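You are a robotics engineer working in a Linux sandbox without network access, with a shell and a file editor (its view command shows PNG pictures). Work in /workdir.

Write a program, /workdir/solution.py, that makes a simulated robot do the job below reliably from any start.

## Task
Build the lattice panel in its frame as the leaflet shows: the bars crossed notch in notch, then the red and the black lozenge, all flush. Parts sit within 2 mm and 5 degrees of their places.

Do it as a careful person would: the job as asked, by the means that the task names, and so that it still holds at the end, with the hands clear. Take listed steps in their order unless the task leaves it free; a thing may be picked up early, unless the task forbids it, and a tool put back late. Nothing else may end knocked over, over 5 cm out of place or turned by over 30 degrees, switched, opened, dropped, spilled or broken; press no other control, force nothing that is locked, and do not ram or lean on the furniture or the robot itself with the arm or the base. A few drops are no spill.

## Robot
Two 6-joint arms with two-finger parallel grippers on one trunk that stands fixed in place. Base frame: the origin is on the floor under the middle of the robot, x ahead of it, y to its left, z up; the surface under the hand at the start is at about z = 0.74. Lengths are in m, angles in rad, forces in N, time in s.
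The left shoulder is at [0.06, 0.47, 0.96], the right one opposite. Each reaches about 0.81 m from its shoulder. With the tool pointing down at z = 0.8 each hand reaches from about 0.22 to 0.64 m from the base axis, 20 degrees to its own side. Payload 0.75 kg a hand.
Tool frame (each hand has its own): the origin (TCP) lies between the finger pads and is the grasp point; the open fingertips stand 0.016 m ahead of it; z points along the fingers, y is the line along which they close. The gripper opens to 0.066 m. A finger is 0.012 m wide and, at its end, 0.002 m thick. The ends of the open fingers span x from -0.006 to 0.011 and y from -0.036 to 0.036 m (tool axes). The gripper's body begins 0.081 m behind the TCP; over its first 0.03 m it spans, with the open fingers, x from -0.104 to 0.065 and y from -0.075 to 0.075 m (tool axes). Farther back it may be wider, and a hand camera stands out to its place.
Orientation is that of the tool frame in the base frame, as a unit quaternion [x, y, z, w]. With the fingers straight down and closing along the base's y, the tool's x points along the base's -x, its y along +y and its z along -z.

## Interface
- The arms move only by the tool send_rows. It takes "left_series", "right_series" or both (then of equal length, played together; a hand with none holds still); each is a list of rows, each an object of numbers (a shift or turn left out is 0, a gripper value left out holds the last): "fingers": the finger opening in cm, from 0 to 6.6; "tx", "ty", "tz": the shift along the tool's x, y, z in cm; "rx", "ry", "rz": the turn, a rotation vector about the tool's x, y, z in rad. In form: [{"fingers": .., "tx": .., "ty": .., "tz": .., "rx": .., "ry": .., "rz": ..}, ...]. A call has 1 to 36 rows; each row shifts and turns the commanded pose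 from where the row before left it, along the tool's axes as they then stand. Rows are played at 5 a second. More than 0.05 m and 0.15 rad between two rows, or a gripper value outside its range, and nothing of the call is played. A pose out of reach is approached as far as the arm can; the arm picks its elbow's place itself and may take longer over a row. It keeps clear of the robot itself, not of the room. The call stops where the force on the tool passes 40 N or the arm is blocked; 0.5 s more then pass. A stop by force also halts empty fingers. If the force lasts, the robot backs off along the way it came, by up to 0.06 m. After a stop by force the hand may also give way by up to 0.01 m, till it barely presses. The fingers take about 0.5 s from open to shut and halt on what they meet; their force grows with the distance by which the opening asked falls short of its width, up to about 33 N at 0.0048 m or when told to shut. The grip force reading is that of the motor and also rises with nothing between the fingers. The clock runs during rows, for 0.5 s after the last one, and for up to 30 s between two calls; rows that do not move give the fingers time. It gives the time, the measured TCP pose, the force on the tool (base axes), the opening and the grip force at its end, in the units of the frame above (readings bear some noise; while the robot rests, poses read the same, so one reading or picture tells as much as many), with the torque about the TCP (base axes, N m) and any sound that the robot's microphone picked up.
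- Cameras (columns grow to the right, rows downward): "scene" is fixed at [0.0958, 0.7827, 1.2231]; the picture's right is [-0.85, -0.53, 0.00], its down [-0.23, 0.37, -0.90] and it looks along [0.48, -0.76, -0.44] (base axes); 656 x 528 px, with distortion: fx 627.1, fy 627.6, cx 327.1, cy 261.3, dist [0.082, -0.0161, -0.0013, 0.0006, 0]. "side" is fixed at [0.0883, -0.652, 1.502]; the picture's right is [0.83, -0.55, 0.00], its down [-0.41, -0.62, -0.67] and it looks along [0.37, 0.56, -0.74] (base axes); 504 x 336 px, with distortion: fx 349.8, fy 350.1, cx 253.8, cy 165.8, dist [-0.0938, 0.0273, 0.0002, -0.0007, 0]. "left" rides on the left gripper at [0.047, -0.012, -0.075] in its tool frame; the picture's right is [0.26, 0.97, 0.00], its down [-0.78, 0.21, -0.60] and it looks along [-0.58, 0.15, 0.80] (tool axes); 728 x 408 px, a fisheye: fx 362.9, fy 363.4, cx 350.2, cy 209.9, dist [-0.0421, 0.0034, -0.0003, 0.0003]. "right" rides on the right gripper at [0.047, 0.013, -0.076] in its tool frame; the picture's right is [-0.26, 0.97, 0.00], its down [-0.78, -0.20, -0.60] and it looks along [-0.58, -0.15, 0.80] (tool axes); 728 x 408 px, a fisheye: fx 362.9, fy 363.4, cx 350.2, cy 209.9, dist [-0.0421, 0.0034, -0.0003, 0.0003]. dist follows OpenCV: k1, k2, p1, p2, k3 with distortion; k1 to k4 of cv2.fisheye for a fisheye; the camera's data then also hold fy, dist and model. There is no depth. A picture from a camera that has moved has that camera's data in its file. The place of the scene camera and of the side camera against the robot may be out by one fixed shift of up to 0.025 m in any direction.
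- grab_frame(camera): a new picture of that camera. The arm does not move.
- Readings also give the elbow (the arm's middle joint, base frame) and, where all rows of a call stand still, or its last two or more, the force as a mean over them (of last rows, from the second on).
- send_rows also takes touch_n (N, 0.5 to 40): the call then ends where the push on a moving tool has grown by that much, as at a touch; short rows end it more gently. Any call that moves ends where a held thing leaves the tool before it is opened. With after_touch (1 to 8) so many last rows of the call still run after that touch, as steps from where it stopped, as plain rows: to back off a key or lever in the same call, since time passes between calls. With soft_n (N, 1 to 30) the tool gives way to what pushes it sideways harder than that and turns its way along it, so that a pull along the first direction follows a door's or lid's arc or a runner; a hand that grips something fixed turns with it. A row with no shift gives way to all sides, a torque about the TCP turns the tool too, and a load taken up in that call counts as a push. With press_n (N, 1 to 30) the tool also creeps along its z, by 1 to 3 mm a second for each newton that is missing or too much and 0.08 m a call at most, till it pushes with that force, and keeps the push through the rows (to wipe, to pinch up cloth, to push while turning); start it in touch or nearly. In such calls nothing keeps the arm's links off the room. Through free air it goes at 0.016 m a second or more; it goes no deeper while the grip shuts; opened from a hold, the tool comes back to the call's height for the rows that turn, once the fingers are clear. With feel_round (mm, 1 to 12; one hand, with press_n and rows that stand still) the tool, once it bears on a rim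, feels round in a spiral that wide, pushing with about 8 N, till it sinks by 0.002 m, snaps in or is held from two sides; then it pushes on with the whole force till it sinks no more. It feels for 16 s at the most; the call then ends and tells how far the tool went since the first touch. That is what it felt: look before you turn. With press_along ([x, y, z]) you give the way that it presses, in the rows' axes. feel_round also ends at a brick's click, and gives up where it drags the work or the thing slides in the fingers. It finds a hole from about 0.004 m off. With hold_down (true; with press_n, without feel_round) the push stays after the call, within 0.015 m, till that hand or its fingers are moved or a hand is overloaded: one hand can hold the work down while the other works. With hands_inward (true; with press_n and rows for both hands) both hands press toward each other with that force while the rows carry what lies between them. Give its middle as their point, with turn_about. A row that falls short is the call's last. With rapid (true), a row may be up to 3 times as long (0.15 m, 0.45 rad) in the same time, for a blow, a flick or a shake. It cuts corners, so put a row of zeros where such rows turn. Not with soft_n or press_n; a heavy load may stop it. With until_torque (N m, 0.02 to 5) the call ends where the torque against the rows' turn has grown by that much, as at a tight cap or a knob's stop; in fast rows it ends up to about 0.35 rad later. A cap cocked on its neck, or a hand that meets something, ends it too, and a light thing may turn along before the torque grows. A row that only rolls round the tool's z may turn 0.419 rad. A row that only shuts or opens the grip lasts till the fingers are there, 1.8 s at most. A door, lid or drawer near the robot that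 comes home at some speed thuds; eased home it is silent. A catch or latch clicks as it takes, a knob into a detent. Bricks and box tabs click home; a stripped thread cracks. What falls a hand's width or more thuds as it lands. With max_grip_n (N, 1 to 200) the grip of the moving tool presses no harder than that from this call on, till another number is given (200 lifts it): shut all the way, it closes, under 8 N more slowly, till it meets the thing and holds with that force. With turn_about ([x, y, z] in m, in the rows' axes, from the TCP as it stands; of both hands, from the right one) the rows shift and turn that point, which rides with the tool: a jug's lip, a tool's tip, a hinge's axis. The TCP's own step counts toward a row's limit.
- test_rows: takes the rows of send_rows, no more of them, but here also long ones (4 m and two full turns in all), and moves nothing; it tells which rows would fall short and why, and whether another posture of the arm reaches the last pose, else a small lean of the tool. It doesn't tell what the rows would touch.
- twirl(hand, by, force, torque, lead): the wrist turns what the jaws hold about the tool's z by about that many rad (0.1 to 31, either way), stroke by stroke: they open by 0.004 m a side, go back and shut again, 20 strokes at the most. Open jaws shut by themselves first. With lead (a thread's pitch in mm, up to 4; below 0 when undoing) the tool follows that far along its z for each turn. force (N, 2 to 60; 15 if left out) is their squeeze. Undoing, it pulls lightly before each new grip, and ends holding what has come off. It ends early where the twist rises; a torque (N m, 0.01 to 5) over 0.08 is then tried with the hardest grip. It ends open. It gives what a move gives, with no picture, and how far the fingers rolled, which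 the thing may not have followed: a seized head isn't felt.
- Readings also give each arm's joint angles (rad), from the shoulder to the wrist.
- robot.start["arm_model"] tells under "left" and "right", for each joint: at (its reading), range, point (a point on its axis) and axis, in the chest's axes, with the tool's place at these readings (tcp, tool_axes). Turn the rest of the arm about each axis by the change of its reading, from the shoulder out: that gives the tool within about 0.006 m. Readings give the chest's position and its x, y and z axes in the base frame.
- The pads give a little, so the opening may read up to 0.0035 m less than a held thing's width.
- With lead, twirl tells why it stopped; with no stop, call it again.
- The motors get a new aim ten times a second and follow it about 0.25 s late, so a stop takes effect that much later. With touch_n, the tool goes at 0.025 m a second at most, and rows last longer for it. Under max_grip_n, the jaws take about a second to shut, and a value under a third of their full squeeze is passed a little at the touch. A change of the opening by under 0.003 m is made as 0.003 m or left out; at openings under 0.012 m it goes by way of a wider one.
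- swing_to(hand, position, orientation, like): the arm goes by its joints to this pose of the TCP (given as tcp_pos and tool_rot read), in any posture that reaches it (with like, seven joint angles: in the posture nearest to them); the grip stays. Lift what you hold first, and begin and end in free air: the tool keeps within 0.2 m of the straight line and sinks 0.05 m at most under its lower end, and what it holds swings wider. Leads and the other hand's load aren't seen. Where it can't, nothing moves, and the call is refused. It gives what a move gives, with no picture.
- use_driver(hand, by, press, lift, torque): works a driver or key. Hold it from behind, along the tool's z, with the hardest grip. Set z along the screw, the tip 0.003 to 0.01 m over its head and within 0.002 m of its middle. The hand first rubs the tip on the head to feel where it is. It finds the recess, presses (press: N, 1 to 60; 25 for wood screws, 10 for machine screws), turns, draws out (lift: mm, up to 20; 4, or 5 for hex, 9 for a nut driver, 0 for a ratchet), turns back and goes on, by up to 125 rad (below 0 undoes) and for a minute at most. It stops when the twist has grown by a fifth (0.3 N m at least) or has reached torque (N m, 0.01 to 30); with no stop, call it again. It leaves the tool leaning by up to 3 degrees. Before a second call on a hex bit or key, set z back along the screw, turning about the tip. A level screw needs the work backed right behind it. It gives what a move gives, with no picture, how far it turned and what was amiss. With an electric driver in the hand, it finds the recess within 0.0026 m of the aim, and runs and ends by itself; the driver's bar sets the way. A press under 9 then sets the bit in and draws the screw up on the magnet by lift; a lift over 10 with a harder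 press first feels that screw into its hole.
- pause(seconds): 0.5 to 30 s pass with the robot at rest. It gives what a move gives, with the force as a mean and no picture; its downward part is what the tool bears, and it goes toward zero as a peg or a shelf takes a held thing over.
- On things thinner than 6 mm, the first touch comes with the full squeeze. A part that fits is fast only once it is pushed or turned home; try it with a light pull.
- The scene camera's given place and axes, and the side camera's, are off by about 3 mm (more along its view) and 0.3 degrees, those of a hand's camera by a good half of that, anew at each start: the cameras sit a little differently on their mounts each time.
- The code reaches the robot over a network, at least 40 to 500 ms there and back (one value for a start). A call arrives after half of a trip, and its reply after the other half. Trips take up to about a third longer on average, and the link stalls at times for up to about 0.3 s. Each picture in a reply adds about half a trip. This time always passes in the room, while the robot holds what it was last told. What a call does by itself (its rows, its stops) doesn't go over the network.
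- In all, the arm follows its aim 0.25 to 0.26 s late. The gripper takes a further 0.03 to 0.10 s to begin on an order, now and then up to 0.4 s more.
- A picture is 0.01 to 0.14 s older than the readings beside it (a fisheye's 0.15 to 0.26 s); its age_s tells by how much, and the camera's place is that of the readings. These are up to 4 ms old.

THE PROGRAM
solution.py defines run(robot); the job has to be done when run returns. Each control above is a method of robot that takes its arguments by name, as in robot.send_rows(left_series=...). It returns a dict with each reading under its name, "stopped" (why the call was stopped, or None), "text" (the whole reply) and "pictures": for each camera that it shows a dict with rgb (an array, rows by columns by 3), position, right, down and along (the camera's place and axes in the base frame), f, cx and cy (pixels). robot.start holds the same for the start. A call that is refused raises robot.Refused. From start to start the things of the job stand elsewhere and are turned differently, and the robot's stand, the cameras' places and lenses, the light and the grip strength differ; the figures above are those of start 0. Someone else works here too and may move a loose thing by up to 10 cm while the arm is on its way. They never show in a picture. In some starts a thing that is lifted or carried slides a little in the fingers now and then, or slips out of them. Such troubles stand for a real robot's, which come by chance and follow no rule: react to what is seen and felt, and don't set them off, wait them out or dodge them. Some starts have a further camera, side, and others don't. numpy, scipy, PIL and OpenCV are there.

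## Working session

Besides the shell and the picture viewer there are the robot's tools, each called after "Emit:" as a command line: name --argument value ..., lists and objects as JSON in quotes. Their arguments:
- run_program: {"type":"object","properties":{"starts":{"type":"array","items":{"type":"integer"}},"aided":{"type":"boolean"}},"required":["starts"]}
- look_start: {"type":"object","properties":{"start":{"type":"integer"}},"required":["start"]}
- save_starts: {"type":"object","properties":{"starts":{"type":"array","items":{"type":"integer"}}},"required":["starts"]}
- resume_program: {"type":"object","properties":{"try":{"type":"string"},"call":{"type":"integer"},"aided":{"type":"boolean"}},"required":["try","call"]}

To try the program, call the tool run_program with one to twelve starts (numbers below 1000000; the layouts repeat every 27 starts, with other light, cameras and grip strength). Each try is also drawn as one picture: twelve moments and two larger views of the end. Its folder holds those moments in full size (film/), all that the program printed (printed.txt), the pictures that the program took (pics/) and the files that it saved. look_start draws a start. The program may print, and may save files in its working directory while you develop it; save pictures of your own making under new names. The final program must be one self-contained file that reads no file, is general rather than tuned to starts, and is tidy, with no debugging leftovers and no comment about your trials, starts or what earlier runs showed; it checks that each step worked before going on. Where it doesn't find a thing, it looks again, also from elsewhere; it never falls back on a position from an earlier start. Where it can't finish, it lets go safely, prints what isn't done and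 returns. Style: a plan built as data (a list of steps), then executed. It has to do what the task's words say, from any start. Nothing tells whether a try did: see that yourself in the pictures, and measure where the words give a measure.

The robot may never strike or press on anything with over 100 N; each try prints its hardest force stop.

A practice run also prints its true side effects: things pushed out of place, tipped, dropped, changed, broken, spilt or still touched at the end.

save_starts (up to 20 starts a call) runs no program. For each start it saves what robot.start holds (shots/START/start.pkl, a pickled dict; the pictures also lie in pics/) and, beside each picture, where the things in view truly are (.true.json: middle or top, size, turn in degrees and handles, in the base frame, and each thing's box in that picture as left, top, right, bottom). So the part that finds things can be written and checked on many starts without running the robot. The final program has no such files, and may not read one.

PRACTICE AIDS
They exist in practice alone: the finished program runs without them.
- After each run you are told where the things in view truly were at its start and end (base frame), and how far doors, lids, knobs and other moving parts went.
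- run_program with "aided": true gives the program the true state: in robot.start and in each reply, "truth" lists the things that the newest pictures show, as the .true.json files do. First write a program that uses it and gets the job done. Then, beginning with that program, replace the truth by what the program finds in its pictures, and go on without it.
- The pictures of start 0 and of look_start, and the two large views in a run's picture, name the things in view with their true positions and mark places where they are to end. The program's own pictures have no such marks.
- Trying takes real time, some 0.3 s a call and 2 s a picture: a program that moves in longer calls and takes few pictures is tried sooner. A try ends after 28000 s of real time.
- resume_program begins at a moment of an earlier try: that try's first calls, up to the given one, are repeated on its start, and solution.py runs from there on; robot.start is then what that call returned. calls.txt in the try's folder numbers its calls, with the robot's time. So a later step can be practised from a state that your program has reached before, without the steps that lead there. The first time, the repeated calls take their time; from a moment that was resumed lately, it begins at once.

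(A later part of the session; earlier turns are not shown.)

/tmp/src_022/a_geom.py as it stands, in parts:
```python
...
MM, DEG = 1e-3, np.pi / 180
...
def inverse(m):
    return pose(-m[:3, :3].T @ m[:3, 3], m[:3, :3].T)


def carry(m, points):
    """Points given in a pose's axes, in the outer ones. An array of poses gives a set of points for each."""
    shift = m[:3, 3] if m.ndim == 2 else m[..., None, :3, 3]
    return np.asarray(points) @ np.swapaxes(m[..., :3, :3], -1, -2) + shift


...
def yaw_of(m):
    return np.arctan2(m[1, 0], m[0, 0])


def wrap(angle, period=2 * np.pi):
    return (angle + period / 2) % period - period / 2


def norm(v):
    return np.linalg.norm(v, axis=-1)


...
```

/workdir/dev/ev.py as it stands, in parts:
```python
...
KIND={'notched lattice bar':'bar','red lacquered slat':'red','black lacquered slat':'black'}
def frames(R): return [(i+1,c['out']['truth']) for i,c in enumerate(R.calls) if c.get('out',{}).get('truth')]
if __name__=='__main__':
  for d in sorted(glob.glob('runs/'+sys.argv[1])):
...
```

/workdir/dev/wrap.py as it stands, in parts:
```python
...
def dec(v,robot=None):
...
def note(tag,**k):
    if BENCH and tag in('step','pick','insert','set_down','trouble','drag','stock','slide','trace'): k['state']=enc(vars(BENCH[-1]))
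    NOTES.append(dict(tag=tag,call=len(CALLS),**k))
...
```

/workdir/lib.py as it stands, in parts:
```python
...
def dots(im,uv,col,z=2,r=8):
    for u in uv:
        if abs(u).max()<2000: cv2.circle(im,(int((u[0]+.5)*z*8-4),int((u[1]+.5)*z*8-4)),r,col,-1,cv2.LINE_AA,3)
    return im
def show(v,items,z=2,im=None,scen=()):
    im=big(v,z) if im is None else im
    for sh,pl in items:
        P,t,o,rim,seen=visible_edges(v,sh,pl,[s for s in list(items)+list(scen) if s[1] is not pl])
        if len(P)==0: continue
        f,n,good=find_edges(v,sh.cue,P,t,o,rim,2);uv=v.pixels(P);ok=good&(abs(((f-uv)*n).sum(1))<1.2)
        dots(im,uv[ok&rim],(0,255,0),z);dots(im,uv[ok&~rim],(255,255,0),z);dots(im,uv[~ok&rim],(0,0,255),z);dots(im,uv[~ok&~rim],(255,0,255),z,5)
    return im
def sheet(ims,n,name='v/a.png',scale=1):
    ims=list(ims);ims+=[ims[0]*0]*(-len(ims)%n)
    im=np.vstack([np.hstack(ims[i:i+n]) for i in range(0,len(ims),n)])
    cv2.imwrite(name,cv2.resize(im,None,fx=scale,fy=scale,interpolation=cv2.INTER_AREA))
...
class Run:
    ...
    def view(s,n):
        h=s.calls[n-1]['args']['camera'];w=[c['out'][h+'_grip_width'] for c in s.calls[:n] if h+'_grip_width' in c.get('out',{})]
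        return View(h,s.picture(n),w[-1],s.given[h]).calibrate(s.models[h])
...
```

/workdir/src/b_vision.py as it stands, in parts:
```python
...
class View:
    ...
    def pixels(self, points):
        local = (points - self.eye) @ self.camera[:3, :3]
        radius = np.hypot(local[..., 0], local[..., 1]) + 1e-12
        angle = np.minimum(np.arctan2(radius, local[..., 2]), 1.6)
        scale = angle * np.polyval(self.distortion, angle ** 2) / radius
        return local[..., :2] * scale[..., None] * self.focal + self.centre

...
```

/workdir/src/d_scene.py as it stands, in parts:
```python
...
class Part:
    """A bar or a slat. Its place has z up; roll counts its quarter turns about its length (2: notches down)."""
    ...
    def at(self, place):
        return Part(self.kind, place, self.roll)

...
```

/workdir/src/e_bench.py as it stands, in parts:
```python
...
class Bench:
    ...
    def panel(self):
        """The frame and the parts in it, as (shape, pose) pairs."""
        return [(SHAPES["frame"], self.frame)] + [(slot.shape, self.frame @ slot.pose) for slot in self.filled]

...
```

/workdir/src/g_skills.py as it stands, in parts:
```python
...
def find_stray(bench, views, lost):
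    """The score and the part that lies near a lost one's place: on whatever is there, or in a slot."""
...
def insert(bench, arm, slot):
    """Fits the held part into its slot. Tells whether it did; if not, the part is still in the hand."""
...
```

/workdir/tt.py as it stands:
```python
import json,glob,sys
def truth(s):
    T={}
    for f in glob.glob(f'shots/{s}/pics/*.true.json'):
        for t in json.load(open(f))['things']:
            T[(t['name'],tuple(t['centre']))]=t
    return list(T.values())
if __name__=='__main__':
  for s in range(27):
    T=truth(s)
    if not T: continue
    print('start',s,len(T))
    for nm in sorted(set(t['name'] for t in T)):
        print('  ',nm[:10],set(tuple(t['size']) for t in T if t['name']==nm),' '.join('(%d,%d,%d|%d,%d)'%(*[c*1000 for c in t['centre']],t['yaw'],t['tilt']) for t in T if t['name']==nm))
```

Emit:
run_program --starts '[17,21,23,24,25,41,53,27,30]' --aided true

```text
start 17: the program ran to its end; ended at 2079 s after 1119 calls; force stops 0; side effects: none; picture: runs/023_start17/film.png
truly, at the start (base frame, m): lattice frame middle [0.518, 0.06, 0.752], turned -93.0 degrees; notched lattice bar middle [0.46, 0.415, 0.756], turned 0.0 degrees; notched lattice bar middle [0.46, 0.381, 0.756], turned 0.0 degrees; notched lattice bar middle [0.46, 0.347, 0.756], turned 0.0 degrees; notched lattice bar middle [0.46, 0.313, 0.756], turned 0.0 degrees; notched lattice bar middle [0.46, 0.279, 0.756], turned 0.0 degrees; notched lattice bar middle [0.466, 0.489, 0.75], turned -176.0 degrees; red lacquered slat middle [0.467, -0.426, 0.749], turned -38.0 degrees; red lacquered slat middle [0.408, -0.301, 0.755], turned 0.0 degrees; red lacquered slat middle [0.604, -0.139, 0.749], turned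 -54.0 degrees; red lacquered slat middle [0.608, -0.25, 0.749], turned 109.0 degrees; black lacquered slat middle [0.288, 0.064, 0.749], turned -106.0 degrees; black lacquered slat middle [0.314, -0.216, 0.749], turned 143.0 degrees; black lacquered slat middle [0.408, -0.267, 0.755], turned 0.0 degrees; black lacquered slat middle [0.623, -0.34, 0.749], turned -120.0 degrees; black lacquered slat middle [0.426, -0.118, 0.749], turned -10.0 degrees
truly, at the end (base frame, m): 
fit lower bar 2: injected drop
fit upper bar 1: injected drop
fit upper bar 3: injected drop
fit red slat 3: injected drop
fit red slat 4: injected drop
fit black slat 3: injected drop
fit black slat 4: injected drop
fit black slat 7: injected drop
fit black slat 8: injected drop
The panel is built.
real 2923 cpu 265 calls 1119

start 21: the program ran to its end; ended at 998 s after 531 calls; force stops 0; side effects: lattice bar stand is still touched; picture: runs/023_start21/film.png
truly, at the start (base frame, m): lattice frame middle [0.503, -0.001, 0.752], turned -97.0 degrees; notched lattice bar middle [0.515, 0.402, 0.756], turned 16.0 degrees; notched lattice bar middle [0.525, 0.369, 0.756], turned 16.0 degrees; notched lattice bar middle [0.534, 0.337, 0.756], turned 16.0 degrees; notched lattice bar middle [0.544, 0.304, 0.756], turned 16.0 degrees; notched lattice bar middle [0.553, 0.271, 0.756], turned 16.0 degrees; notched lattice bar middle [0.563, 0.239, 0.756], turned 16.0 degrees; red lacquered slat middle [0.407, -0.182, 0.749], turned 178.0 degrees; red lacquered slat middle [0.667, -0.43, 0.749], turned 142.0 degrees; red lacquered slat middle [0.545, -0.485, 0.749], turned 23.0 degrees; red lacquered slat middle [0.618, -0.363, 0.749], turned 151.0 degrees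; black lacquered slat middle [0.49, -0.171, 0.743], turned -171.0 degrees; black lacquered slat middle [0.653, -0.247, 0.749], turned 75.0 degrees; black lacquered slat middle [0.327, -0.315, 0.749], turned -113.0 degrees; black lacquered slat middle [0.32, -0.389, 0.749], turned -160.0 degrees; black lacquered slat middle [0.322, -0.146, 0.749], turned -103.0 degrees
truly, at the end (base frame, m): lattice frame middle [0.399, 0.005, 0.752], turned -94.0 degrees; notched lattice bar middle [0.457, 0.177, 0.744], turned -9.0 degrees; notched lattice bar middle [0.395, -0.053, 0.754], turned -4.0 degrees; notched lattice bar middle [0.399, 0.005, 0.754], turned -4.0 degrees; notched lattice bar middle [0.457, 0.001, 0.754], turned -94.0 degrees; notched lattice bar middle [0.399, 0.005, 0.754], turned -94.0 degrees; notched lattice bar middle [0.341, 0.009, 0.754], turned -94.0 degrees; red lacquered slat middle [0.407, -0.182, 0.749], turned 178.0 degrees; red lacquered slat middle [0.667, -0.43, 0.749], turned 142.0 degrees; red lacquered slat middle [0.545, -0.485, 0.749], turned 23.0 degrees; red lacquered slat middle [0.618, -0.363, 0.749], turned 151.0 degrees; black lacquered slat middle [0.49, -0.171, 0.743], turned -171.0 degrees; black lacquered slat middle [0.653, -0.247, 0.749], turned 75.0 degrees; black lacquered slat middle [0.327, -0.315, 0.749], turned -113.0 degrees; black lacquered slat middle [0.32, -0.389, 0.749], turned -160.0 degrees; black lacquered slat middle [0.603, -0.276, 0.749], turned -89.0 degrees
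bring the frame within reach: injected drop
fit upper bar 3: injected drop
fit upper bar 3: the left hand has no proper hold of the bar
fit upper bar 3: the right hand has no proper hold of the bar
fit upper bar 3: the left arm was stopped: stopped in row 16 (left hand): the held thing left the tool; the commanded pose is now the measured one
fit upper bar 3: no such part is in sight and within reach
fit upper bar 3: no such part is in sight and within reach
fit upper bar 3: no such part is in sight and within reach
Not done: fit upper bar 3, fit red slat 1, fit red slat 2, fit red slat 3, fit red slat 4, fit black slat 1, fit black slat 2, fit black slat 3, fit black slat 4, fit black slat 5, fit black slat 6, fit black slat 7, fit black slat 8, put the frame back
put the frame back: the right arm was stopped: stopped in row 6 (right hand): the held thing left the tool; the commanded pose is now the measured one
real 1597 cpu 168 calls 531

start 23: the program ran to its end; ended at 1547 s after 846 calls; force stops 0; side effects: none; picture: runs/023_start23/film.png
truly, at the start (base frame, m): lattice frame middle [0.494, -0.064, 0.752], turned 92.0 degrees; notched lattice bar middle [0.478, 0.299, 0.756], turned -10.0 degrees; notched lattice bar middle [0.472, 0.266, 0.756], turned -10.0 degrees; notched lattice bar middle [0.467, 0.232, 0.756], turned -10.0 degrees; notched lattice bar middle [0.461, 0.199, 0.756], turned -10.0 degrees; notched lattice bar middle [0.455, 0.165, 0.756], turned -10.0 degrees; notched lattice bar middle [0.528, 0.451, 0.75], turned -9.0 degrees; red lacquered slat middle [0.408, -0.299, 0.755], turned 0.0 degrees; red lacquered slat middle [0.408, -0.401, 0.755], turned 0.0 degrees; red lacquered slat middle [0.568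, -0.23, 0.749], turned 172.0 degrees; red lacquered slat middle [0.682, -0.501, 0.749], turned -149.0 degrees; black lacquered slat middle [0.633, -0.447, 0.749], turned -168.0 degrees; black lacquered slat middle [0.3, -0.33, 0.749], turned -53.0 degrees; black lacquered slat middle [0.351, -0.529, 0.749], turned -179.0 degrees; black lacquered slat middle [0.522, -0.501, 0.749], turned -23.0 degrees; black lacquered slat middle [0.705, -0.395, 0.749], turned 15.0 degrees
truly, at the end (base frame, m): 
fit upper bar 3: injected drop
fit red slat 1: injected drop
fit red slat 2: injected drop
fit red slat 4: injected drop
fit black slat 2: injected drop
fit black slat 7: injected drop
The panel is built.
real 2193 cpu 172 calls 846

start 24: the program ran to its end; ended at 695 s after 372 calls; force stops 0; side effects: none; picture: runs/023_start24/film.png
truly, at the start (base frame, m): lattice frame middle [0.538, -0.03, 0.752], turned -90.0 degrees; notched lattice bar middle [0.562, 0.337, 0.756], turned 9.0 degrees; notched lattice bar middle [0.568, 0.303, 0.756], turned 9.0 degrees; notched lattice bar middle [0.574, 0.27, 0.756], turned 9.0 degrees; notched lattice bar middle [0.579, 0.236, 0.756], turned 9.0 degrees; notched lattice bar middle [0.585, 0.203, 0.756], turned 9.0 degrees; notched lattice bar middle [0.59, 0.169, 0.756], turned 9.0 degrees; red lacquered slat middle [0.358, -0.14, 0.749], turned 24.0 degrees; red lacquered slat middle [0.669, -0.254, 0.749], turned 12.0 degrees; red lacquered slat middle [0.606, -0.516, 0.749], turned 115.0 degrees; red lacquered slat middle [0.661, -0.302, 0.749], turned -4.0 degrees; black lacquered slat middle [0.458, -0.265, 0.755], turned 0.0 degrees; black lacquered slat middle [0.537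, -0.23, 0.749], turned -177.0 degrees; black lacquered slat middle [0.375, -0.362, 0.749], turned 47.0 degrees; black lacquered slat middle [0.421, -0.551, 0.749], turned 36.0 degrees; black lacquered slat middle [0.657, -0.396, 0.749], turned 141.0 degrees
truly, at the end (base frame, m): lattice frame middle [0.4, -0.023, 0.752], turned -91.0 degrees; notched lattice bar middle [0.563, 0.336, 0.756], turned 10.0 degrees; notched lattice bar middle [0.568, 0.302, 0.756], turned 10.0 degrees; notched lattice bar middle [0.574, 0.269, 0.756], turned 10.0 degrees; notched lattice bar middle [0.4, -0.024, 0.754], turned -91.0 degrees; notched lattice bar middle [0.459, -0.025, 0.754], turned -91.0 degrees; notched lattice bar middle [0.343, -0.022, 0.754], turned -91.0 degrees; red lacquered slat middle [0.442, -0.199, 0.749], turned 0.0 degrees; red lacquered slat middle [0.669, -0.254, 0.749], turned 12.0 degrees; red lacquered slat middle [0.606, -0.516, 0.749], turned 115.0 degrees; red lacquered slat middle [0.661, -0.302, 0.749], turned -4.0 degrees; black lacquered slat middle [0.458, -0.265, 0.755], turned 0.0 degrees; black lacquered slat middle [0.537, -0.23, 0.749], turned -177.0 degrees; black lacquered slat middle [0.375, -0.362, 0.749], turned 47.0 degrees; black lacquered slat middle [0.421, -0.551, 0.749], turned 36.0 degrees; black lacquered slat middle [0.657, -0.396, 0.749], turned 141.0 degrees
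fit lower bar 3: injected drop
fit lower bar 3: no such part is in sight and within reach
fit lower bar 3: no such part is in sight and within reach
fit lower bar 3: no such part is in sight and within reach
fit lower bar 3: no such part is in sight and within reach
fit lower bar 3: no such part is in sight and within reach
fit lower bar 3: no such part is in sight and within reach
Not done: fit lower bar 3, fit upper bar 1, fit upper bar 2, fit upper bar 3, fit red slat 1, fit red slat 2, fit red slat 3, fit red slat 4, fit black slat 1, fit black slat 2, fit black slat 3, fit black slat 4, fit black slat 5, fit black slat 6, fit black slat 7, fit black slat 8, put the frame back
put the frame back: no such part is in sight and within reach
real 1010 cpu 111 calls 372

start 25: the program ran to its end; ended at 1216 s after 666 calls; force stops 0; side effects: none; picture: runs/023_start25/film.png
truly, at the start (base frame, m): lattice frame middle [0.483, 0.106, 0.752], turned -92.0 degrees; notched lattice bar middle [0.538, 0.491, 0.756], turned -28.0 degrees; notched lattice bar middle [0.522, 0.461, 0.756], turned -28.0 degrees; notched lattice bar middle [0.506, 0.43, 0.756], turned -28.0 degrees; notched lattice bar middle [0.491, 0.4, 0.756], turned -28.0 degrees; notched lattice bar middle [0.475, 0.37, 0.756], turned -28.0 degrees; notched lattice bar middle [0.459, 0.34, 0.756], turned -28.0 degrees; red lacquered slat middle [0.627, -0.085, 0.749], turned -168.0 degrees; red lacquered slat middle [0.408, -0.251, 0.755], turned 0.0 degrees; red lacquered slat middle [0.393, -0.404, 0.749], turned -173.0 degrees; red lacquered slat middle [0.512, -0.285, 0.755], turned 0.0 degrees; black lacquered slat middle [0.408, -0.115, 0.755], turned 0.0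 degrees; black lacquered slat middle [0.393, -0.072, 0.749], turned -158.0 degrees; black lacquered slat middle [0.29, 0.038, 0.749], turned -77.0 degrees; black lacquered slat middle [0.597, -0.346, 0.749], turned -99.0 degrees; black lacquered slat middle [0.3, -0.161, 0.749], turned -35.0 degrees
truly, at the end (base frame, m): 
bring the frame within reach: injected drop
fit lower bar 2: injected drop
fit red slat 1: injected drop
fit red slat 2: injected drop
fit red slat 2: no such part is in sight and within reach
fit red slat 2: no such part is in sight and within reach
fit red slat 2: no such part is in sight and within reach
fit red slat 2: no such part is in sight and within reach
fit red slat 2: no such part is in sight and within reach
fit red slat 2: no such part is in sight and within reach
Not done: fit red slat 2, fit red slat 3, fit red slat 4, fit black slat 1, fit black slat 2, fit black slat 3, fit black slat 4, fit black slat 5, fit black slat 6, fit black slat 7, fit black slat 8, put the frame back
put the frame back: no such part is in sight and within reach
real 1736 cpu 170 calls 666

start 41: the program ran to its end; ended at 604 s after 319 calls; force stops 0; side effects: none; picture: runs/023_start41/film.png
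truly, at the start (base frame, m): lattice frame middle [0.498, -0.007, 0.752], turned -94.0 degrees; notched lattice bar middle [0.491, 0.379, 0.756], turned 9.0 degrees; notched lattice bar middle [0.496, 0.346, 0.756], turned 9.0 degrees; notched lattice bar middle [0.502, 0.312, 0.756], turned 9.0 degrees; notched lattice bar middle [0.507, 0.278, 0.756], turned 9.0 degrees; notched lattice bar middle [0.512, 0.245, 0.756], turned 9.0 degrees; notched lattice bar middle [0.518, 0.211, 0.756], turned 9.0 degrees; red lacquered slat middle [0.408, -0.249, 0.755], turned 0.0 degrees; red lacquered slat middle [0.417, -0.171, 0.749], turned -179.0 degrees; red lacquered slat middle [0.674, -0.191, 0.749], turned -159.0 degrees; red lacquered slat middle [0.355, -0.467, 0.749], turned -55.0 degrees; black lacquered slat middle [0.52, -0.482, 0.749], turned -109.0 degrees; black lacquered slat middle [0.292, -0.373, 0.749], turned -53.0 degrees; black lacquered slat middle [0.592, -0.198, 0.743], turned -113.0 degrees; black lacquered slat middle [0.422, -0.47, 0.749], turned -44.0 degrees; black lacquered slat middle [0.66, -0.277, 0.749], turned 46.0 degrees
truly, at the end (base frame, m): lattice frame middle [0.398, 0.022, 0.752], turned -94.0 degrees; notched lattice bar middle [0.491, 0.38, 0.756], turned 9.0 degrees; notched lattice bar middle [0.496, 0.346, 0.756], turned 9.0 degrees; notched lattice bar middle [0.501, 0.312, 0.756], turned 9.0 degrees; notched lattice bar middle [0.456, 0.018, 0.754], turned -94.0 degrees; notched lattice bar middle [0.512, 0.245, 0.756], turned 9.0 degrees; notched lattice bar middle [0.518, 0.212, 0.756], turned 9.0 degrees; red lacquered slat middle [0.408, -0.249, 0.755], turned 0.0 degrees; red lacquered slat middle [0.417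, -0.171, 0.749], turned -179.0 degrees; red lacquered slat middle [0.674, -0.191, 0.749], turned -159.0 degrees; red lacquered slat middle [0.355, -0.467, 0.749], turned -55.0 degrees; black lacquered slat middle [0.52, -0.482, 0.749], turned -109.0 degrees; black lacquered slat middle [0.292, -0.373, 0.749], turned -53.0 degrees; black lacquered slat middle [0.592, -0.198, 0.743], turned -113.0 degrees; black lacquered slat middle [0.422, -0.47, 0.749], turned -44.0 degrees; black lacquered slat middle [0.66, -0.277, 0.749], turned 46.0 degrees
fit lower bar 1: injected drop
fit lower bar 1: no such part is in sight and within reach
fit lower bar 1: no such part is in sight and within reach
fit lower bar 1: no such part is in sight and within reach
fit lower bar 1: no such part is in sight and within reach
fit lower bar 1: no such part is in sight and within reach
fit lower bar 1: no such part is in sight and within reach
Not done: fit lower bar 1, fit lower bar 2, fit lower bar 3, fit upper bar 1, fit upper bar 2, fit upper bar 3, fit red slat 1, fit red slat 2, fit red slat 3, fit red slat 4, fit black slat 1, fit black slat 2, fit black slat 3, fit black slat 4, fit black slat 5, fit black slat 6, fit black slat 7, fit black slat 8, put the frame back
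put the frame back: no such part is in sight and within reach
real 866 cpu 114 calls 319

start 53: the program ran to its end; ended at 654 s after 359 calls; force stops 0; side effects: none; picture: runs/023_start53/film.png
truly, at the start (base frame, m): lattice frame middle [0.545, -0.043, 0.752], turned -88.0 degrees; notched lattice bar middle [0.614, 0.335, 0.756], turned -1.0 degrees; notched lattice bar middle [0.614, 0.301, 0.756], turned -1.0 degrees; notched lattice bar middle [0.613, 0.267, 0.756], turned -1.0 degrees; notched lattice bar middle [0.649, 0.439, 0.75], turned 3.0 degrees; notched lattice bar middle [0.612, 0.199, 0.756], turned -1.0 degrees; notched lattice bar middle [0.611, 0.165, 0.756], turned -1.0 degrees; red lacquered slat middle [0.518, -0.552, 0.749], turned -18.0 degrees; red lacquered slat middle [0.422, -0.225, 0.749], turned 27.0 degrees; red lacquered slat middle [0.734, -0.284, 0.749], turned 69.0 degrees; red lacquered slat middle [0.41, -0.436, 0.749], turned -50.0 degrees; black lacquered slat middle [0.508, -0.265, 0.755], turned 0.0 degrees; black lacquered slat middle [0.51, -0.502, 0.749], turned -24.0 degrees; black lacquered slat middle [0.388, -0.334, 0.749], turned -103.0 degrees; black lacquered slat middle [0.508, -0.435, 0.755], turned 0.0 degrees; black lacquered slat middle [0.781, -0.396, 0.749], turned 40.0 degrees
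truly, at the end (base frame, m): lattice frame middle [0.445, 0.002, 0.752], turned -86.0 degrees; notched lattice bar middle [0.614, 0.338, 0.756], turned -1.0 degrees; notched lattice bar middle [0.614, 0.304, 0.756], turned -1.0 degrees; notched lattice bar middle [0.613, 0.27, 0.756], turned -1.0 degrees; notched lattice bar middle [0.445, 0.002, 0.754], turned -87.0 degrees; notched lattice bar middle [0.503, 0.006, 0.754], turned -86.0 degrees; notched lattice bar middle [0.387, -0.001, 0.754], turned -86.0 degrees; red lacquered slat middle [0.518, -0.552, 0.749], turned -18.0 degrees; red lacquered slat middle [0.422, -0.225, 0.749], turned 27.0 degrees; red lacquered slat middle [0.734, -0.284, 0.749], turned 69.0 degrees; red lacquered slat middle [0.41, -0.436, 0.749], turned -50.0 degrees; black lacquered slat middle [0.508, -0.265, 0.755], turned 0.0 degrees; black lacquered slat middle [0.51, -0.502, 0.749], turned -24.0 degrees; black lacquered slat middle [0.388, -0.334, 0.749], turned -103.0 degrees; black lacquered slat middle [0.508, -0.435, 0.755], turned 0.0 degrees; black lacquered slat middle [0.781, -0.396, 0.749], turned 40.0 degrees
fit lower bar 3: injected drop
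fit lower bar 3: no such part is in sight and within reach
fit lower bar 3: no such part is in sight and within reach
fit lower bar 3: no such part is in sight and within reach
fit lower bar 3: no such part is in sight and within reach
fit lower bar 3: no such part is in sight and within reach
fit lower bar 3: no such part is in sight and within reach
Not done: fit lower bar 3, fit upper bar 1, fit upper bar 2, fit upper bar 3, fit red slat 1, fit red slat 2, fit red slat 3, fit red slat 4, fit black slat 1, fit black slat 2, fit black slat 3, fit black slat 4, fit black slat 5, fit black slat 6, fit black slat 7, fit black slat 8, put the frame back
put the frame back: no such part is in sight and within reach
real 940 cpu 108 calls 359

start 27: the program ran to its end; ended at 1829 s after 917 calls; force stops 0; side effects: lattice slat0 on the floor; picture: runs/023_start27/film.png
truly, at the start (base frame, m): lattice frame middle [0.483, 0.0, 0.752], turned -88.0 degrees; notched lattice bar middle [0.458, 0.359, 0.756], turned -4.0 degrees; notched lattice bar middle [0.456, 0.325, 0.756], turned -4.0 degrees; notched lattice bar middle [0.454, 0.291, 0.756], turned -4.0 degrees; notched lattice bar middle [0.451, 0.257, 0.756], turned -4.0 degrees; notched lattice bar middle [0.565, 0.425, 0.75], turned 179.0 degrees; notched lattice bar middle [0.447, 0.189, 0.756], turned -4.0 degrees; red lacquered slat middle [0.361, -0.271, 0.749], turned -69.0 degrees; red lacquered slat middle [0.673, -0.252, 0.749], turned -112.0 degrees; red lacquered slat middle [0.562, -0.283, 0.755], turned 0.0 degrees; red lacquered slat middle [0.562, -0.385, 0.755], turned 0.0 degrees; black lacquered slat middle [0.368, -0.424, 0.749], turned -74.0 degrees; black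 lacquered slat middle [0.458, -0.283, 0.755], turned 0.0 degrees; black lacquered slat middle [0.376, -0.194, 0.749], turned 34.0 degrees; black lacquered slat middle [0.443, -0.435, 0.749], turned 145.0 degrees; black lacquered slat middle [0.624, -0.163, 0.749], turned 180.0 degrees
truly, at the end (base frame, m): lattice frame middle [0.403, 0.003, 0.752], turned -85.0 degrees; notched lattice bar middle [0.403, 0.003, 0.754], turned 5.0 degrees; notched lattice bar middle [0.397, 0.061, 0.754], turned -175.0 degrees; notched lattice bar middle [0.408, -0.056, 0.754], turned 5.0 degrees; notched lattice bar middle [0.403, 0.003, 0.754], turned -85.0 degrees; notched lattice bar middle [0.461, 0.008, 0.754], turned 95.0 degrees; notched lattice bar middle [0.345, -0.003, 0.754], turned -85.0 degrees; red lacquered slat middle [0.168, -0.103, 0.003], turned 105.0 degrees; red lacquered slat middle [0.435, -0.023, 0.753], turned -129.0 degrees; red lacquered slat middle [0.377, -0.029, 0.753], turned 140.0 degrees; red lacquered slat middle [0.429, 0.034, 0.753], turned 141.0 degrees; black lacquered slat middle [0.368, -0.424, 0.749], turned -74.0 degrees; black lacquered slat middle [0.458, -0.283, 0.755], turned 0.0 degrees; black lacquered slat middle [0.376, -0.194, 0.749], turned 34.0 degrees; black lacquered slat middle [0.443, -0.435, 0.749], turned 145.0 degrees; black lacquered slat middle [0.624, -0.163, 0.749], turned 180.0 degrees
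fit lower bar 2: injected drop
fit upper bar 1: injected drop
fit upper bar 3: injected drop
fit upper bar 3: the left hand has no proper hold of the bar
fit red slat 1: injected drop
fit red slat 2: injected drop
fit red slat 4: no such part is in sight and within reach
fit red slat 4: the right hand has no proper hold of the red slat
fit red slat 4: no such part is in sight and within reach
fit red slat 4: no such part is in sight and within reach
fit red slat 4: no such part is in sight and within reach
fit red slat 4: no such part is in sight and within reach
fit red slat 4: no such part is in sight and within reach
Not done: fit red slat 4, fit black slat 1, fit black slat 2, fit black slat 3, fit black slat 4, fit black slat 5, fit black slat 6, fit black slat 7, fit black slat 8, put the frame back
put the frame back: no such part is in sight and within reach
real 2542 cpu 260 calls 917

start 30: the program ran to its end; ended at 864 s after 442 calls; force stops 0; side effects: none; picture: runs/023_start30/film.png
truly, at the start (base frame, m): lattice frame middle [0.491, 0.094, 0.752], turned -89.0 degrees; notched lattice bar middle [0.434, 0.455, 0.756], turned 2.0 degrees; notched lattice bar middle [0.435, 0.421, 0.756], turned 2.0 degrees; notched lattice bar middle [0.436, 0.387, 0.756], turned 2.0 degrees; notched lattice bar middle [0.437, 0.353, 0.756], turned 2.0 degrees; notched lattice bar middle [0.438, 0.319, 0.756], turned 2.0 degrees; notched lattice bar middle [0.439, 0.285, 0.756], turned 2.0 degrees; red lacquered slat middle [0.3, -0.276, 0.749], turned 84.0 degrees; red lacquered slat middle [0.637, -0.317, 0.749], turned 178.0 degrees; red lacquered slat middle [0.512, -0.183, 0.755], turned 0.0 degrees; red lacquered slat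 middle [0.707, -0.211, 0.749], turned -48.0 degrees; black lacquered slat middle [0.523, -0.384, 0.749], turned -45.0 degrees; black lacquered slat middle [0.308, -0.157, 0.749], turned -71.0 degrees; black lacquered slat middle [0.573, -0.064, 0.749], turned 172.0 degrees; black lacquered slat middle [0.408, -0.285, 0.755], turned 0.0 degrees; black lacquered slat middle [0.512, -0.115, 0.755], turned 0.0 degrees
truly, at the end (base frame, m): lattice frame middle [0.394, 0.058, 0.752], turned -88.0 degrees; notched lattice bar middle [0.394, 0.058, 0.754], turned 2.0 degrees; notched lattice bar middle [0.394, 0.148, 0.774], turned 2.0 degrees; notched lattice bar middle [0.396, 0.0, 0.754], turned 2.0 degrees; notched lattice bar middle [0.452, 0.06, 0.754], turned -88.0 degrees; notched lattice bar middle [0.394, 0.058, 0.754], turned -88.0 degrees; notched lattice bar middle [0.336, 0.056, 0.754], turned -88.0 degrees; red lacquered slat middle [0.3, -0.276, 0.749], turned 84.0 degrees; red lacquered slat middle [0.637, -0.317, 0.749], turned 178.0 degrees; red lacquered slat middle [0.512, -0.183, 0.755], turned 0.0 degrees; red lacquered slat middle [0.707, -0.211, 0.749], turned -48.0 degrees; black lacquered slat middle [0.523, -0.384, 0.749], turned -45.0 degrees; black lacquered slat middle [0.308, -0.157, 0.749], turned -71.0 degrees; black lacquered slat middle [0.645, -0.119, 0.749], turned -165.0 degrees; black lacquered slat middle [0.408, -0.285, 0.755], turned 0.0 degrees; black lacquered slat middle [0.512, -0.115, 0.755], turned 0.0 degrees
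fit upper bar 3: injected drop
fit upper bar 3: no such part is in sight and within reach
fit upper bar 3: no such part is in sight and within reach
fit upper bar 3: no such part is in sight and within reach
fit upper bar 3: no such part is in sight and within reach
fit upper bar 3: no such part is in sight and within reach
fit upper bar 3: no such part is in sight and within reach
Not done: fit upper bar 3, fit red slat 1, fit red slat 2, fit red slat 3, fit red slat 4, fit black slat 1, fit black slat 2, fit black slat 3, fit black slat 4, fit black slat 5, fit black slat 6, fit black slat 7, fit black slat 8, put the frame back
put the frame back: no such part is in sight and within reach
real 1257 cpu 109 calls 442
```

```bash
cd /workdir; cat > dev/n1.py <<'E'
from lib import *
sys.path.insert(0,'dev')
from ev import KIND
# each trace against the truth
def truth_near(R,call,kind,p):
    for c in R.calls[call-1::-1]:
        T=[t for t in c.get('out',{}).get('truth') or [] if KIND.get(t['name'])==kind]
        if T: return min(T,key=lambda t:norm(np.array(t['centre'])[:2]-p[:2]))
if __name__=='__main__':
  for d in sorted(glob.glob('runs/'+sys.argv[1])):
    R=Run(os.path.basename(d));N=R.notes;print(d[5:])
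    for i,n in enumerate(N):
        if n['tag']=='trace':
            f=[m for m in N[i:] if m['tag']=='traced']
            if not f: continue
            f=f[0];P=f['pose'];t=truth_near(R,f['call'],n['kind'],P[:3,3]);F=dec_frame=n['state']['frame']
            loc=carry(inverse(F),P[:3,3])/MM
            nxt=[m for m in N[N.index(f) if 0 else i:] if m['tag'] in('trouble','slot')]
            s='  %d %s roll%d sc%.2f off%.0f at(%.0f %.0f %.0f) yaw%.0f tilt%.0f'%(f['call'],n['kind'],f['roll'],f['support'],norm((P-n['place'])[:2,3])/MM,*loc,wrap(yaw_of(P)-yaw_of(F),np.pi)/DEG,np.arccos(P[2,2].clip(-1,1))/DEG)
            if t: s+=' | truth d(%.0f %.0f %.0f) yaw%.0f tilt%.0f'%(*(t['centre']-P[:3,3])/MM,wrap(t['yaw']*DEG-yaw_of(P),np.pi)/DEG,t['tilt'])
            print(s,'->',(nxt[0].get('text','ok')[:22] if nxt else ''))
E
./r dev/n1.py '023*'
```

```text
023_start17
  148 bar roll0 sc0.80 off33 at(32 313 11) yaw-22 tilt2 | truth d(-0 2 1) yaw1 tilt0 -> ok
  242 bar roll2 sc0.82 off27 at(39 306 -7) yaw2 tilt180 | truth d(-0 3 -1) yaw1 tilt180 -> ok
  250 bar roll2 sc0.84 off34 at(23 163 -13) yaw1 tilt179 | truth d(0 3 -1) yaw-0 tilt180 -> ok
  345 bar roll3 sc0.76 off14 at(-3 72 5) yaw-7 tilt92 | truth d(1 3 -1) yaw-0 tilt90 -> ok
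  505 red roll1 sc0.81 off64 at(197 -215 -20) yaw-78 tilt90 | truth d(6 43 5) yaw27 tilt0 -> ok
  610 red roll1 sc0.72 off25 at(99 -66 4) yaw-6 tilt91 | truth d(2 3 -1) yaw-1 tilt90 -> ok
  768 black roll0 sc0.64 off20 at(-21 -106 3) yaw-18 tilt26 | truth d(-70 -151 -18) yaw-17 tilt0 -> ok
  845 black roll1 sc0.73 off13 at(-100 -24 -3) yaw-42 tilt106 | truth d(133 109 -8) yaw-3 tilt0 -> ok
  971 black roll1 sc0.77 off25 at(-4 -227 -9) yaw-21 tilt92 | truth d(3 2 -1) yaw1 tilt90 -> ok
  1060 black roll1 sc0.69 off19 at(-100 12 -0) yaw80 tilt84 | truth d(13 -40 -11) yaw55 tilt0 -> ok
023_start21
  101 black roll0 sc0.67 off2 at(-151 -177 -14) yaw24 tilt3 | truth d(1 2 -1) yaw0 tilt0 -> ok
  264 bar roll3 sc0.43 off89 at(24 210 -5) yaw-68 tilt86 | truth d(-15 -60 -15) yaw69 tilt90 -> the left hand has no p
  318 bar roll1 sc0.51 off45 at(7 254 -16) yaw-67 tilt91 | truth d(-5 -106 -4) yaw68 tilt90 -> the right hand has no 
  423 bar roll1 sc0.41 off66 at(-96 346 -15) yaw72 tilt71 | truth d(126 -176 -5) yaw-78 tilt90 -> no such part is in sig
023_start23
  229 bar roll2 sc0.76 off54 at(71 245 1) yaw-7 tilt179 | truth d(3 1 -1) yaw1 tilt180 -> ok
  307 red roll1 sc0.71 off19 at(14 44 -1) yaw-69 tilt83 | truth d(3 1 -1) yaw-1 tilt82 -> ok
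  411 red roll0 sc0.67 off36 at(-25 -65 10) yaw-40 tilt1 | truth d(4 1 -1) yaw0 tilt0 -> ok
  505 red roll0 sc0.72 off36 at(150 -151 -12) yaw-0 tilt1 | truth d(4 1 -3) yaw0 tilt0 -> ok
  617 black roll1 sc0.65 off47 at(65 20 4) yaw25 tilt89 | truth d(2 -0 -1) yaw-0 tilt89 -> ok
  796 black roll0 sc0.74 off36 at(95 -272 -3) yaw7 tilt5 | truth d(-66 185 -8) yaw38 tilt0 -> ok
023_start24
  167 bar roll0 sc0.62 off2 at(-59 -1 -9) yaw90 tilt1 | truth d(1 3 -1) yaw0 tilt0 -> no such part is in sig
023_start25
  102 black roll0 sc0.65 off46 at(-185 -56 -17) yaw-72 tilt1 | truth d(-2 1 2) yaw-1 tilt0 -> ok
  224 bar roll0 sc0.79 off36 at(60 237 -7) yaw-44 tilt4 | truth d(-0 -1 1) yaw0 tilt4 -> ok
  380 red roll0 sc0.84 off1 at(-70 -179 -13) yaw-74 tilt4 | truth d(94 -130 4) yaw75 tilt0 -> ok
  461 red roll0 sc0.72 off2 at(-27 -27 -12) yaw-46 tilt4 | truth d(57 55 1) yaw1 tilt0 -> no such part is in sig
023_start27
  132 bar roll0 sc0.62 off30 at(8 44 3) yaw-76 tilt7 | truth d(-1 1 0) yaw0 tilt6 -> ok
  226 bar roll2 sc0.80 off44 at(39 159 0) yaw-5 tilt179 | truth d(-2 1 -0) yaw0 tilt180 -> ok
  321 bar roll1 sc0.64 off33 at(-1 119 -5) yaw-0 tilt82 | truth d(14 9 15) yaw-1 tilt180 -> the left hand has no p
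  378 bar roll1 sc0.69 off63 at(-73 -55 5) yaw-2 tilt88 | truth d(-1 1 -1) yaw0 tilt90 -> ok
  469 red roll0 sc0.15 off46 at(-78 -60 8) yaw0 tilt1 | truth d(-164 -38 -769) yaw-80 tilt90 -> ok
  563 red roll0 sc0.22 off37 at(-134 -79 -9) yaw89 tilt14 | truth d(-110 -15 -752) yaw11 tilt90 -> ok
  572 red roll1 sc0.80 off70 at(4 -173 -21) yaw-21 tilt90 | truth d(-2 2 -0) yaw0 tilt90 -> ok
  693 red roll0 sc0.52 off85 at(-37 -31 1) yaw-41 tilt11 | truth d(6 2 -12) yaw-5 tilt180 -> the right hand has no 
  751 red roll0 sc0.55 off4 at(-29 -30 -3) yaw-45 tilt11 | truth d(-2 0 -8) yaw-0 tilt180 -> no such part is in sig
023_start30
  237 bar roll3 sc0.56 off41 at(8 102 -4) yaw0 tilt80 | truth d(-9 -11 14) yaw-0 tilt180 -> no such part is in sig
023_start41
  114 bar roll0 sc0.60 off0 at(59 -1 -10) yaw90 tilt1 | truth d(0 5 -0) yaw1 tilt0 -> no such part is in sig
023_start53
  154 bar roll0 sc0.61 off2 at(-57 0 -10) yaw90 tilt1 | truth d(-2 -1 0) yaw0 tilt0 -> no such part is in sig
```

```bash
cd /workdir; cat > dev/n2.py <<'E'
from lib import *
exec(open('dev/wrap.py').read().split('def note(')[0])
def case(run,call):
    R=Run(run);n=[m for m in R.notes if m['tag']=='trace' and m['call']<call][-1]
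    b=Bench({});b.__dict__.update(dec(n['state']))
    return R,b,[R.view(k) for k in R.shots if n['call']<k<=call],Part(n['kind'],n['place'])
if __name__=='__main__':
    ims=[]
    for a in sys.argv[1:]:
        run,call=a.split(':');R,b,V,lost=case(run,int(call))
        f=[m for m in R.notes if m['tag']=='traced' and m['call']==int(call)][0]
        for v in V:
            im=show(v,[(lost.shape,f['pose'])],1,scen=b.panel());dots(im,v.pixels(lost.place[None,:3,3]),(0,255,255),1,30);ims.append(im)
    sheet(ims,4,scale=.62)
E
./r dev/n2.py 023_start21:264 023_start27:321 023_start30:237 023_start27:693
```

```text
(no output)
```

View /workdir/v/a.png

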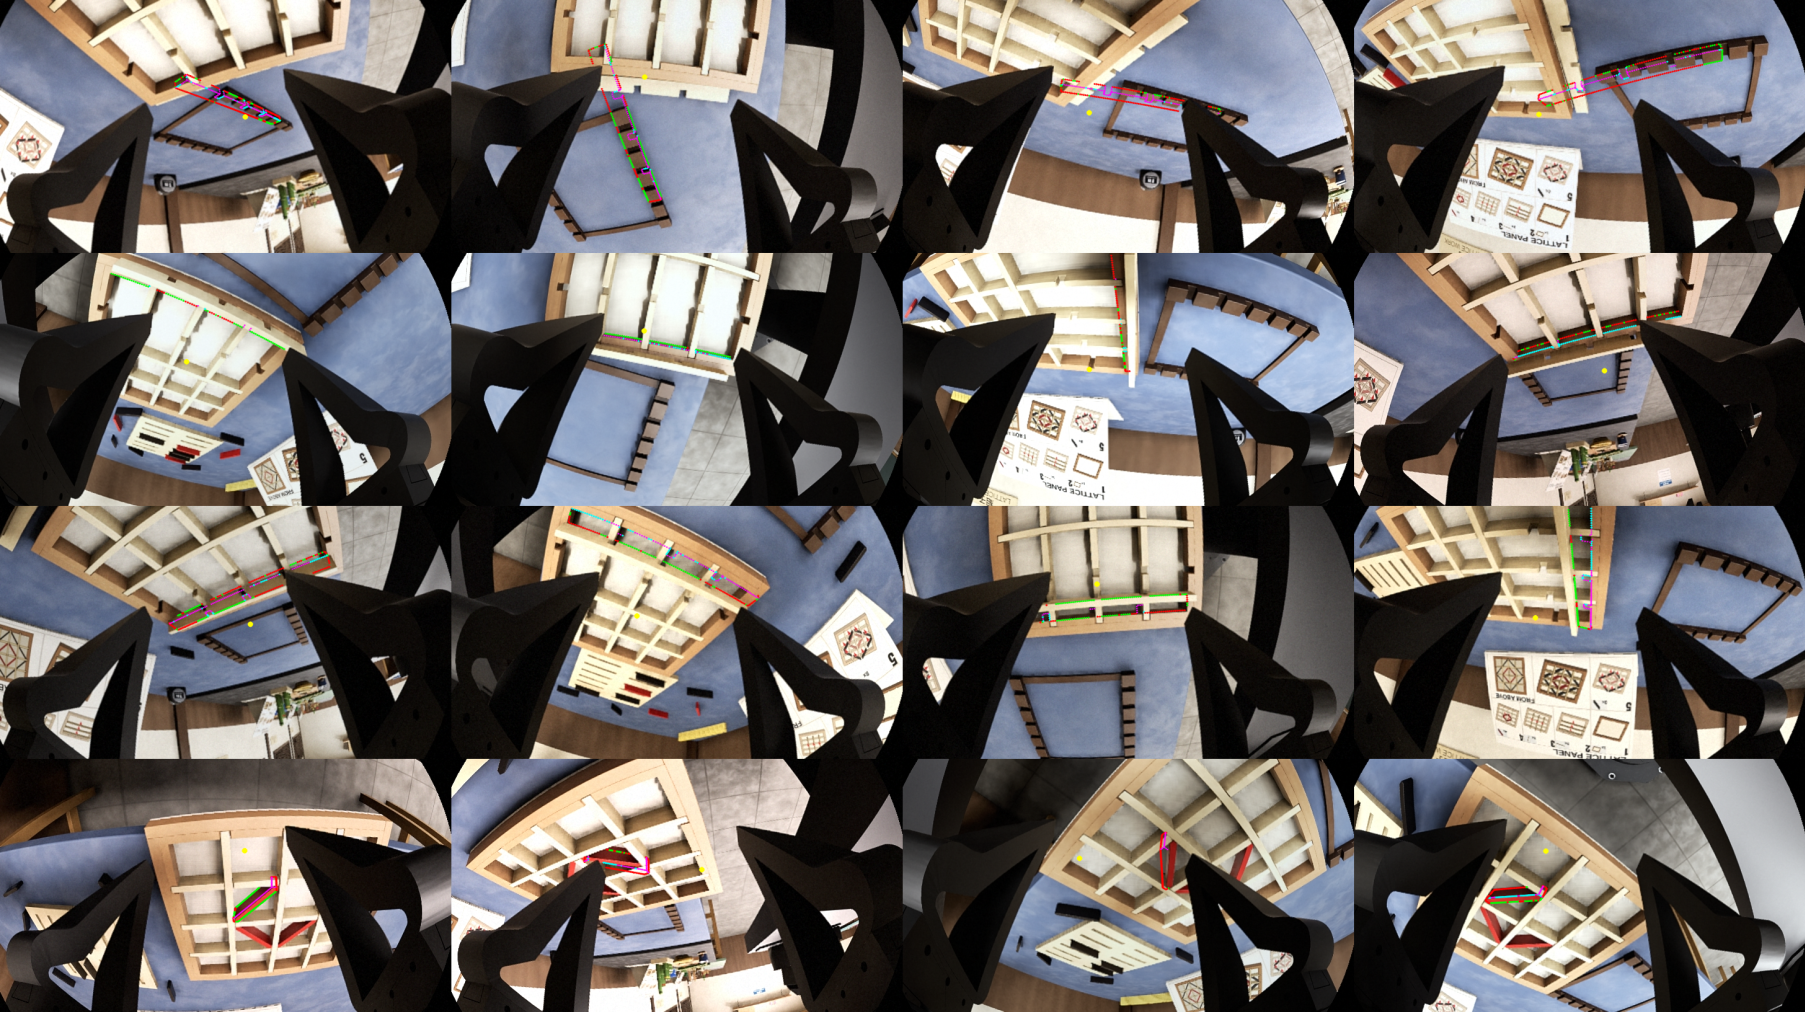

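```bash
cd /workdir; cat > dev/n3.py <<'E'
from lib import *
sys.path.insert(0,'dev')
from n2 import case
from n1 import truth_near
import lib
from multiprocessing import Pool
# offline re-run of all traces
def one(a):
    run,call=a;R,b,V,lost=case(run,call);L=[]
    lib.note=lambda tag,**k:L.append((tag,k))
    old=[m for m in R.notes if m['tag']=='traced' and m['call']==call][0]
    t0=time.time();s,p=find_stray(b,V,lost);t0=time.time()-t0
    t=truth_near(R,call,lost.kind,old['pose'][:3,3])
    ref=np.array(t['centre']) if t and (norm(t['centre']-old['pose'][:3,3])<.025 or lost.kind=='bar') else old['pose'][:3,3]
    if (run,call) in NONE: ref=np.zeros(3)
    O=[k for tag,k in L if tag=='strays'][0]['options']
    good=[o[0] for o in O if norm(o[1][:3,3]-ref)<.007];bad=[o[0] for o in O if norm(o[1][:3,3]-ref)>=.012]
    return '%s %d %s%d sc%.2f err%.0f | good %.2f bad %.2f %.0fs'%(run[4:],call,p.kind,p.roll,s,min(99,norm(p.place[:3,3]-ref)/MM),max(good,default=0),max(bad,default=0),t0)+(' <<<' if (norm(p.place[:3,3]-ref)>.007)!=((run,call) in NONE) else '')
NONE={('023_start27',c) for c in (469,563,693,751)}
if __name__=='__main__':
    J=[]
    for a in sys.argv[1:]:
        if ':' in a: J.append((a.split(':')[0],int(a.split(':')[1])))
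        else: J+=[(os.path.basename(d),m['call']) for d in sorted(glob.glob('runs/'+a)) for m in Run(os.path.basename(d)).notes if m['tag']=='traced']
    with Pool(2) as P: print('\n'.join(P.map(one,J,1)))
E
./r dev/n3.py 023_start21:264 023_start21:318 023_start27:321 023_start30:237
```

```text
start21 264 bar3 sc0.43 err63 | good 0.00 bad 0.41 20s <<<
start21 318 bar1 sc0.51 err99 | good 0.00 bad 0.50 19s <<<
start27 321 bar1 sc0.64 err22 | good 0.54 bad 0.62 17s <<<
start30 237 bar3 sc0.56 err20 | good 0.55 bad 0.57 19s <<<
```

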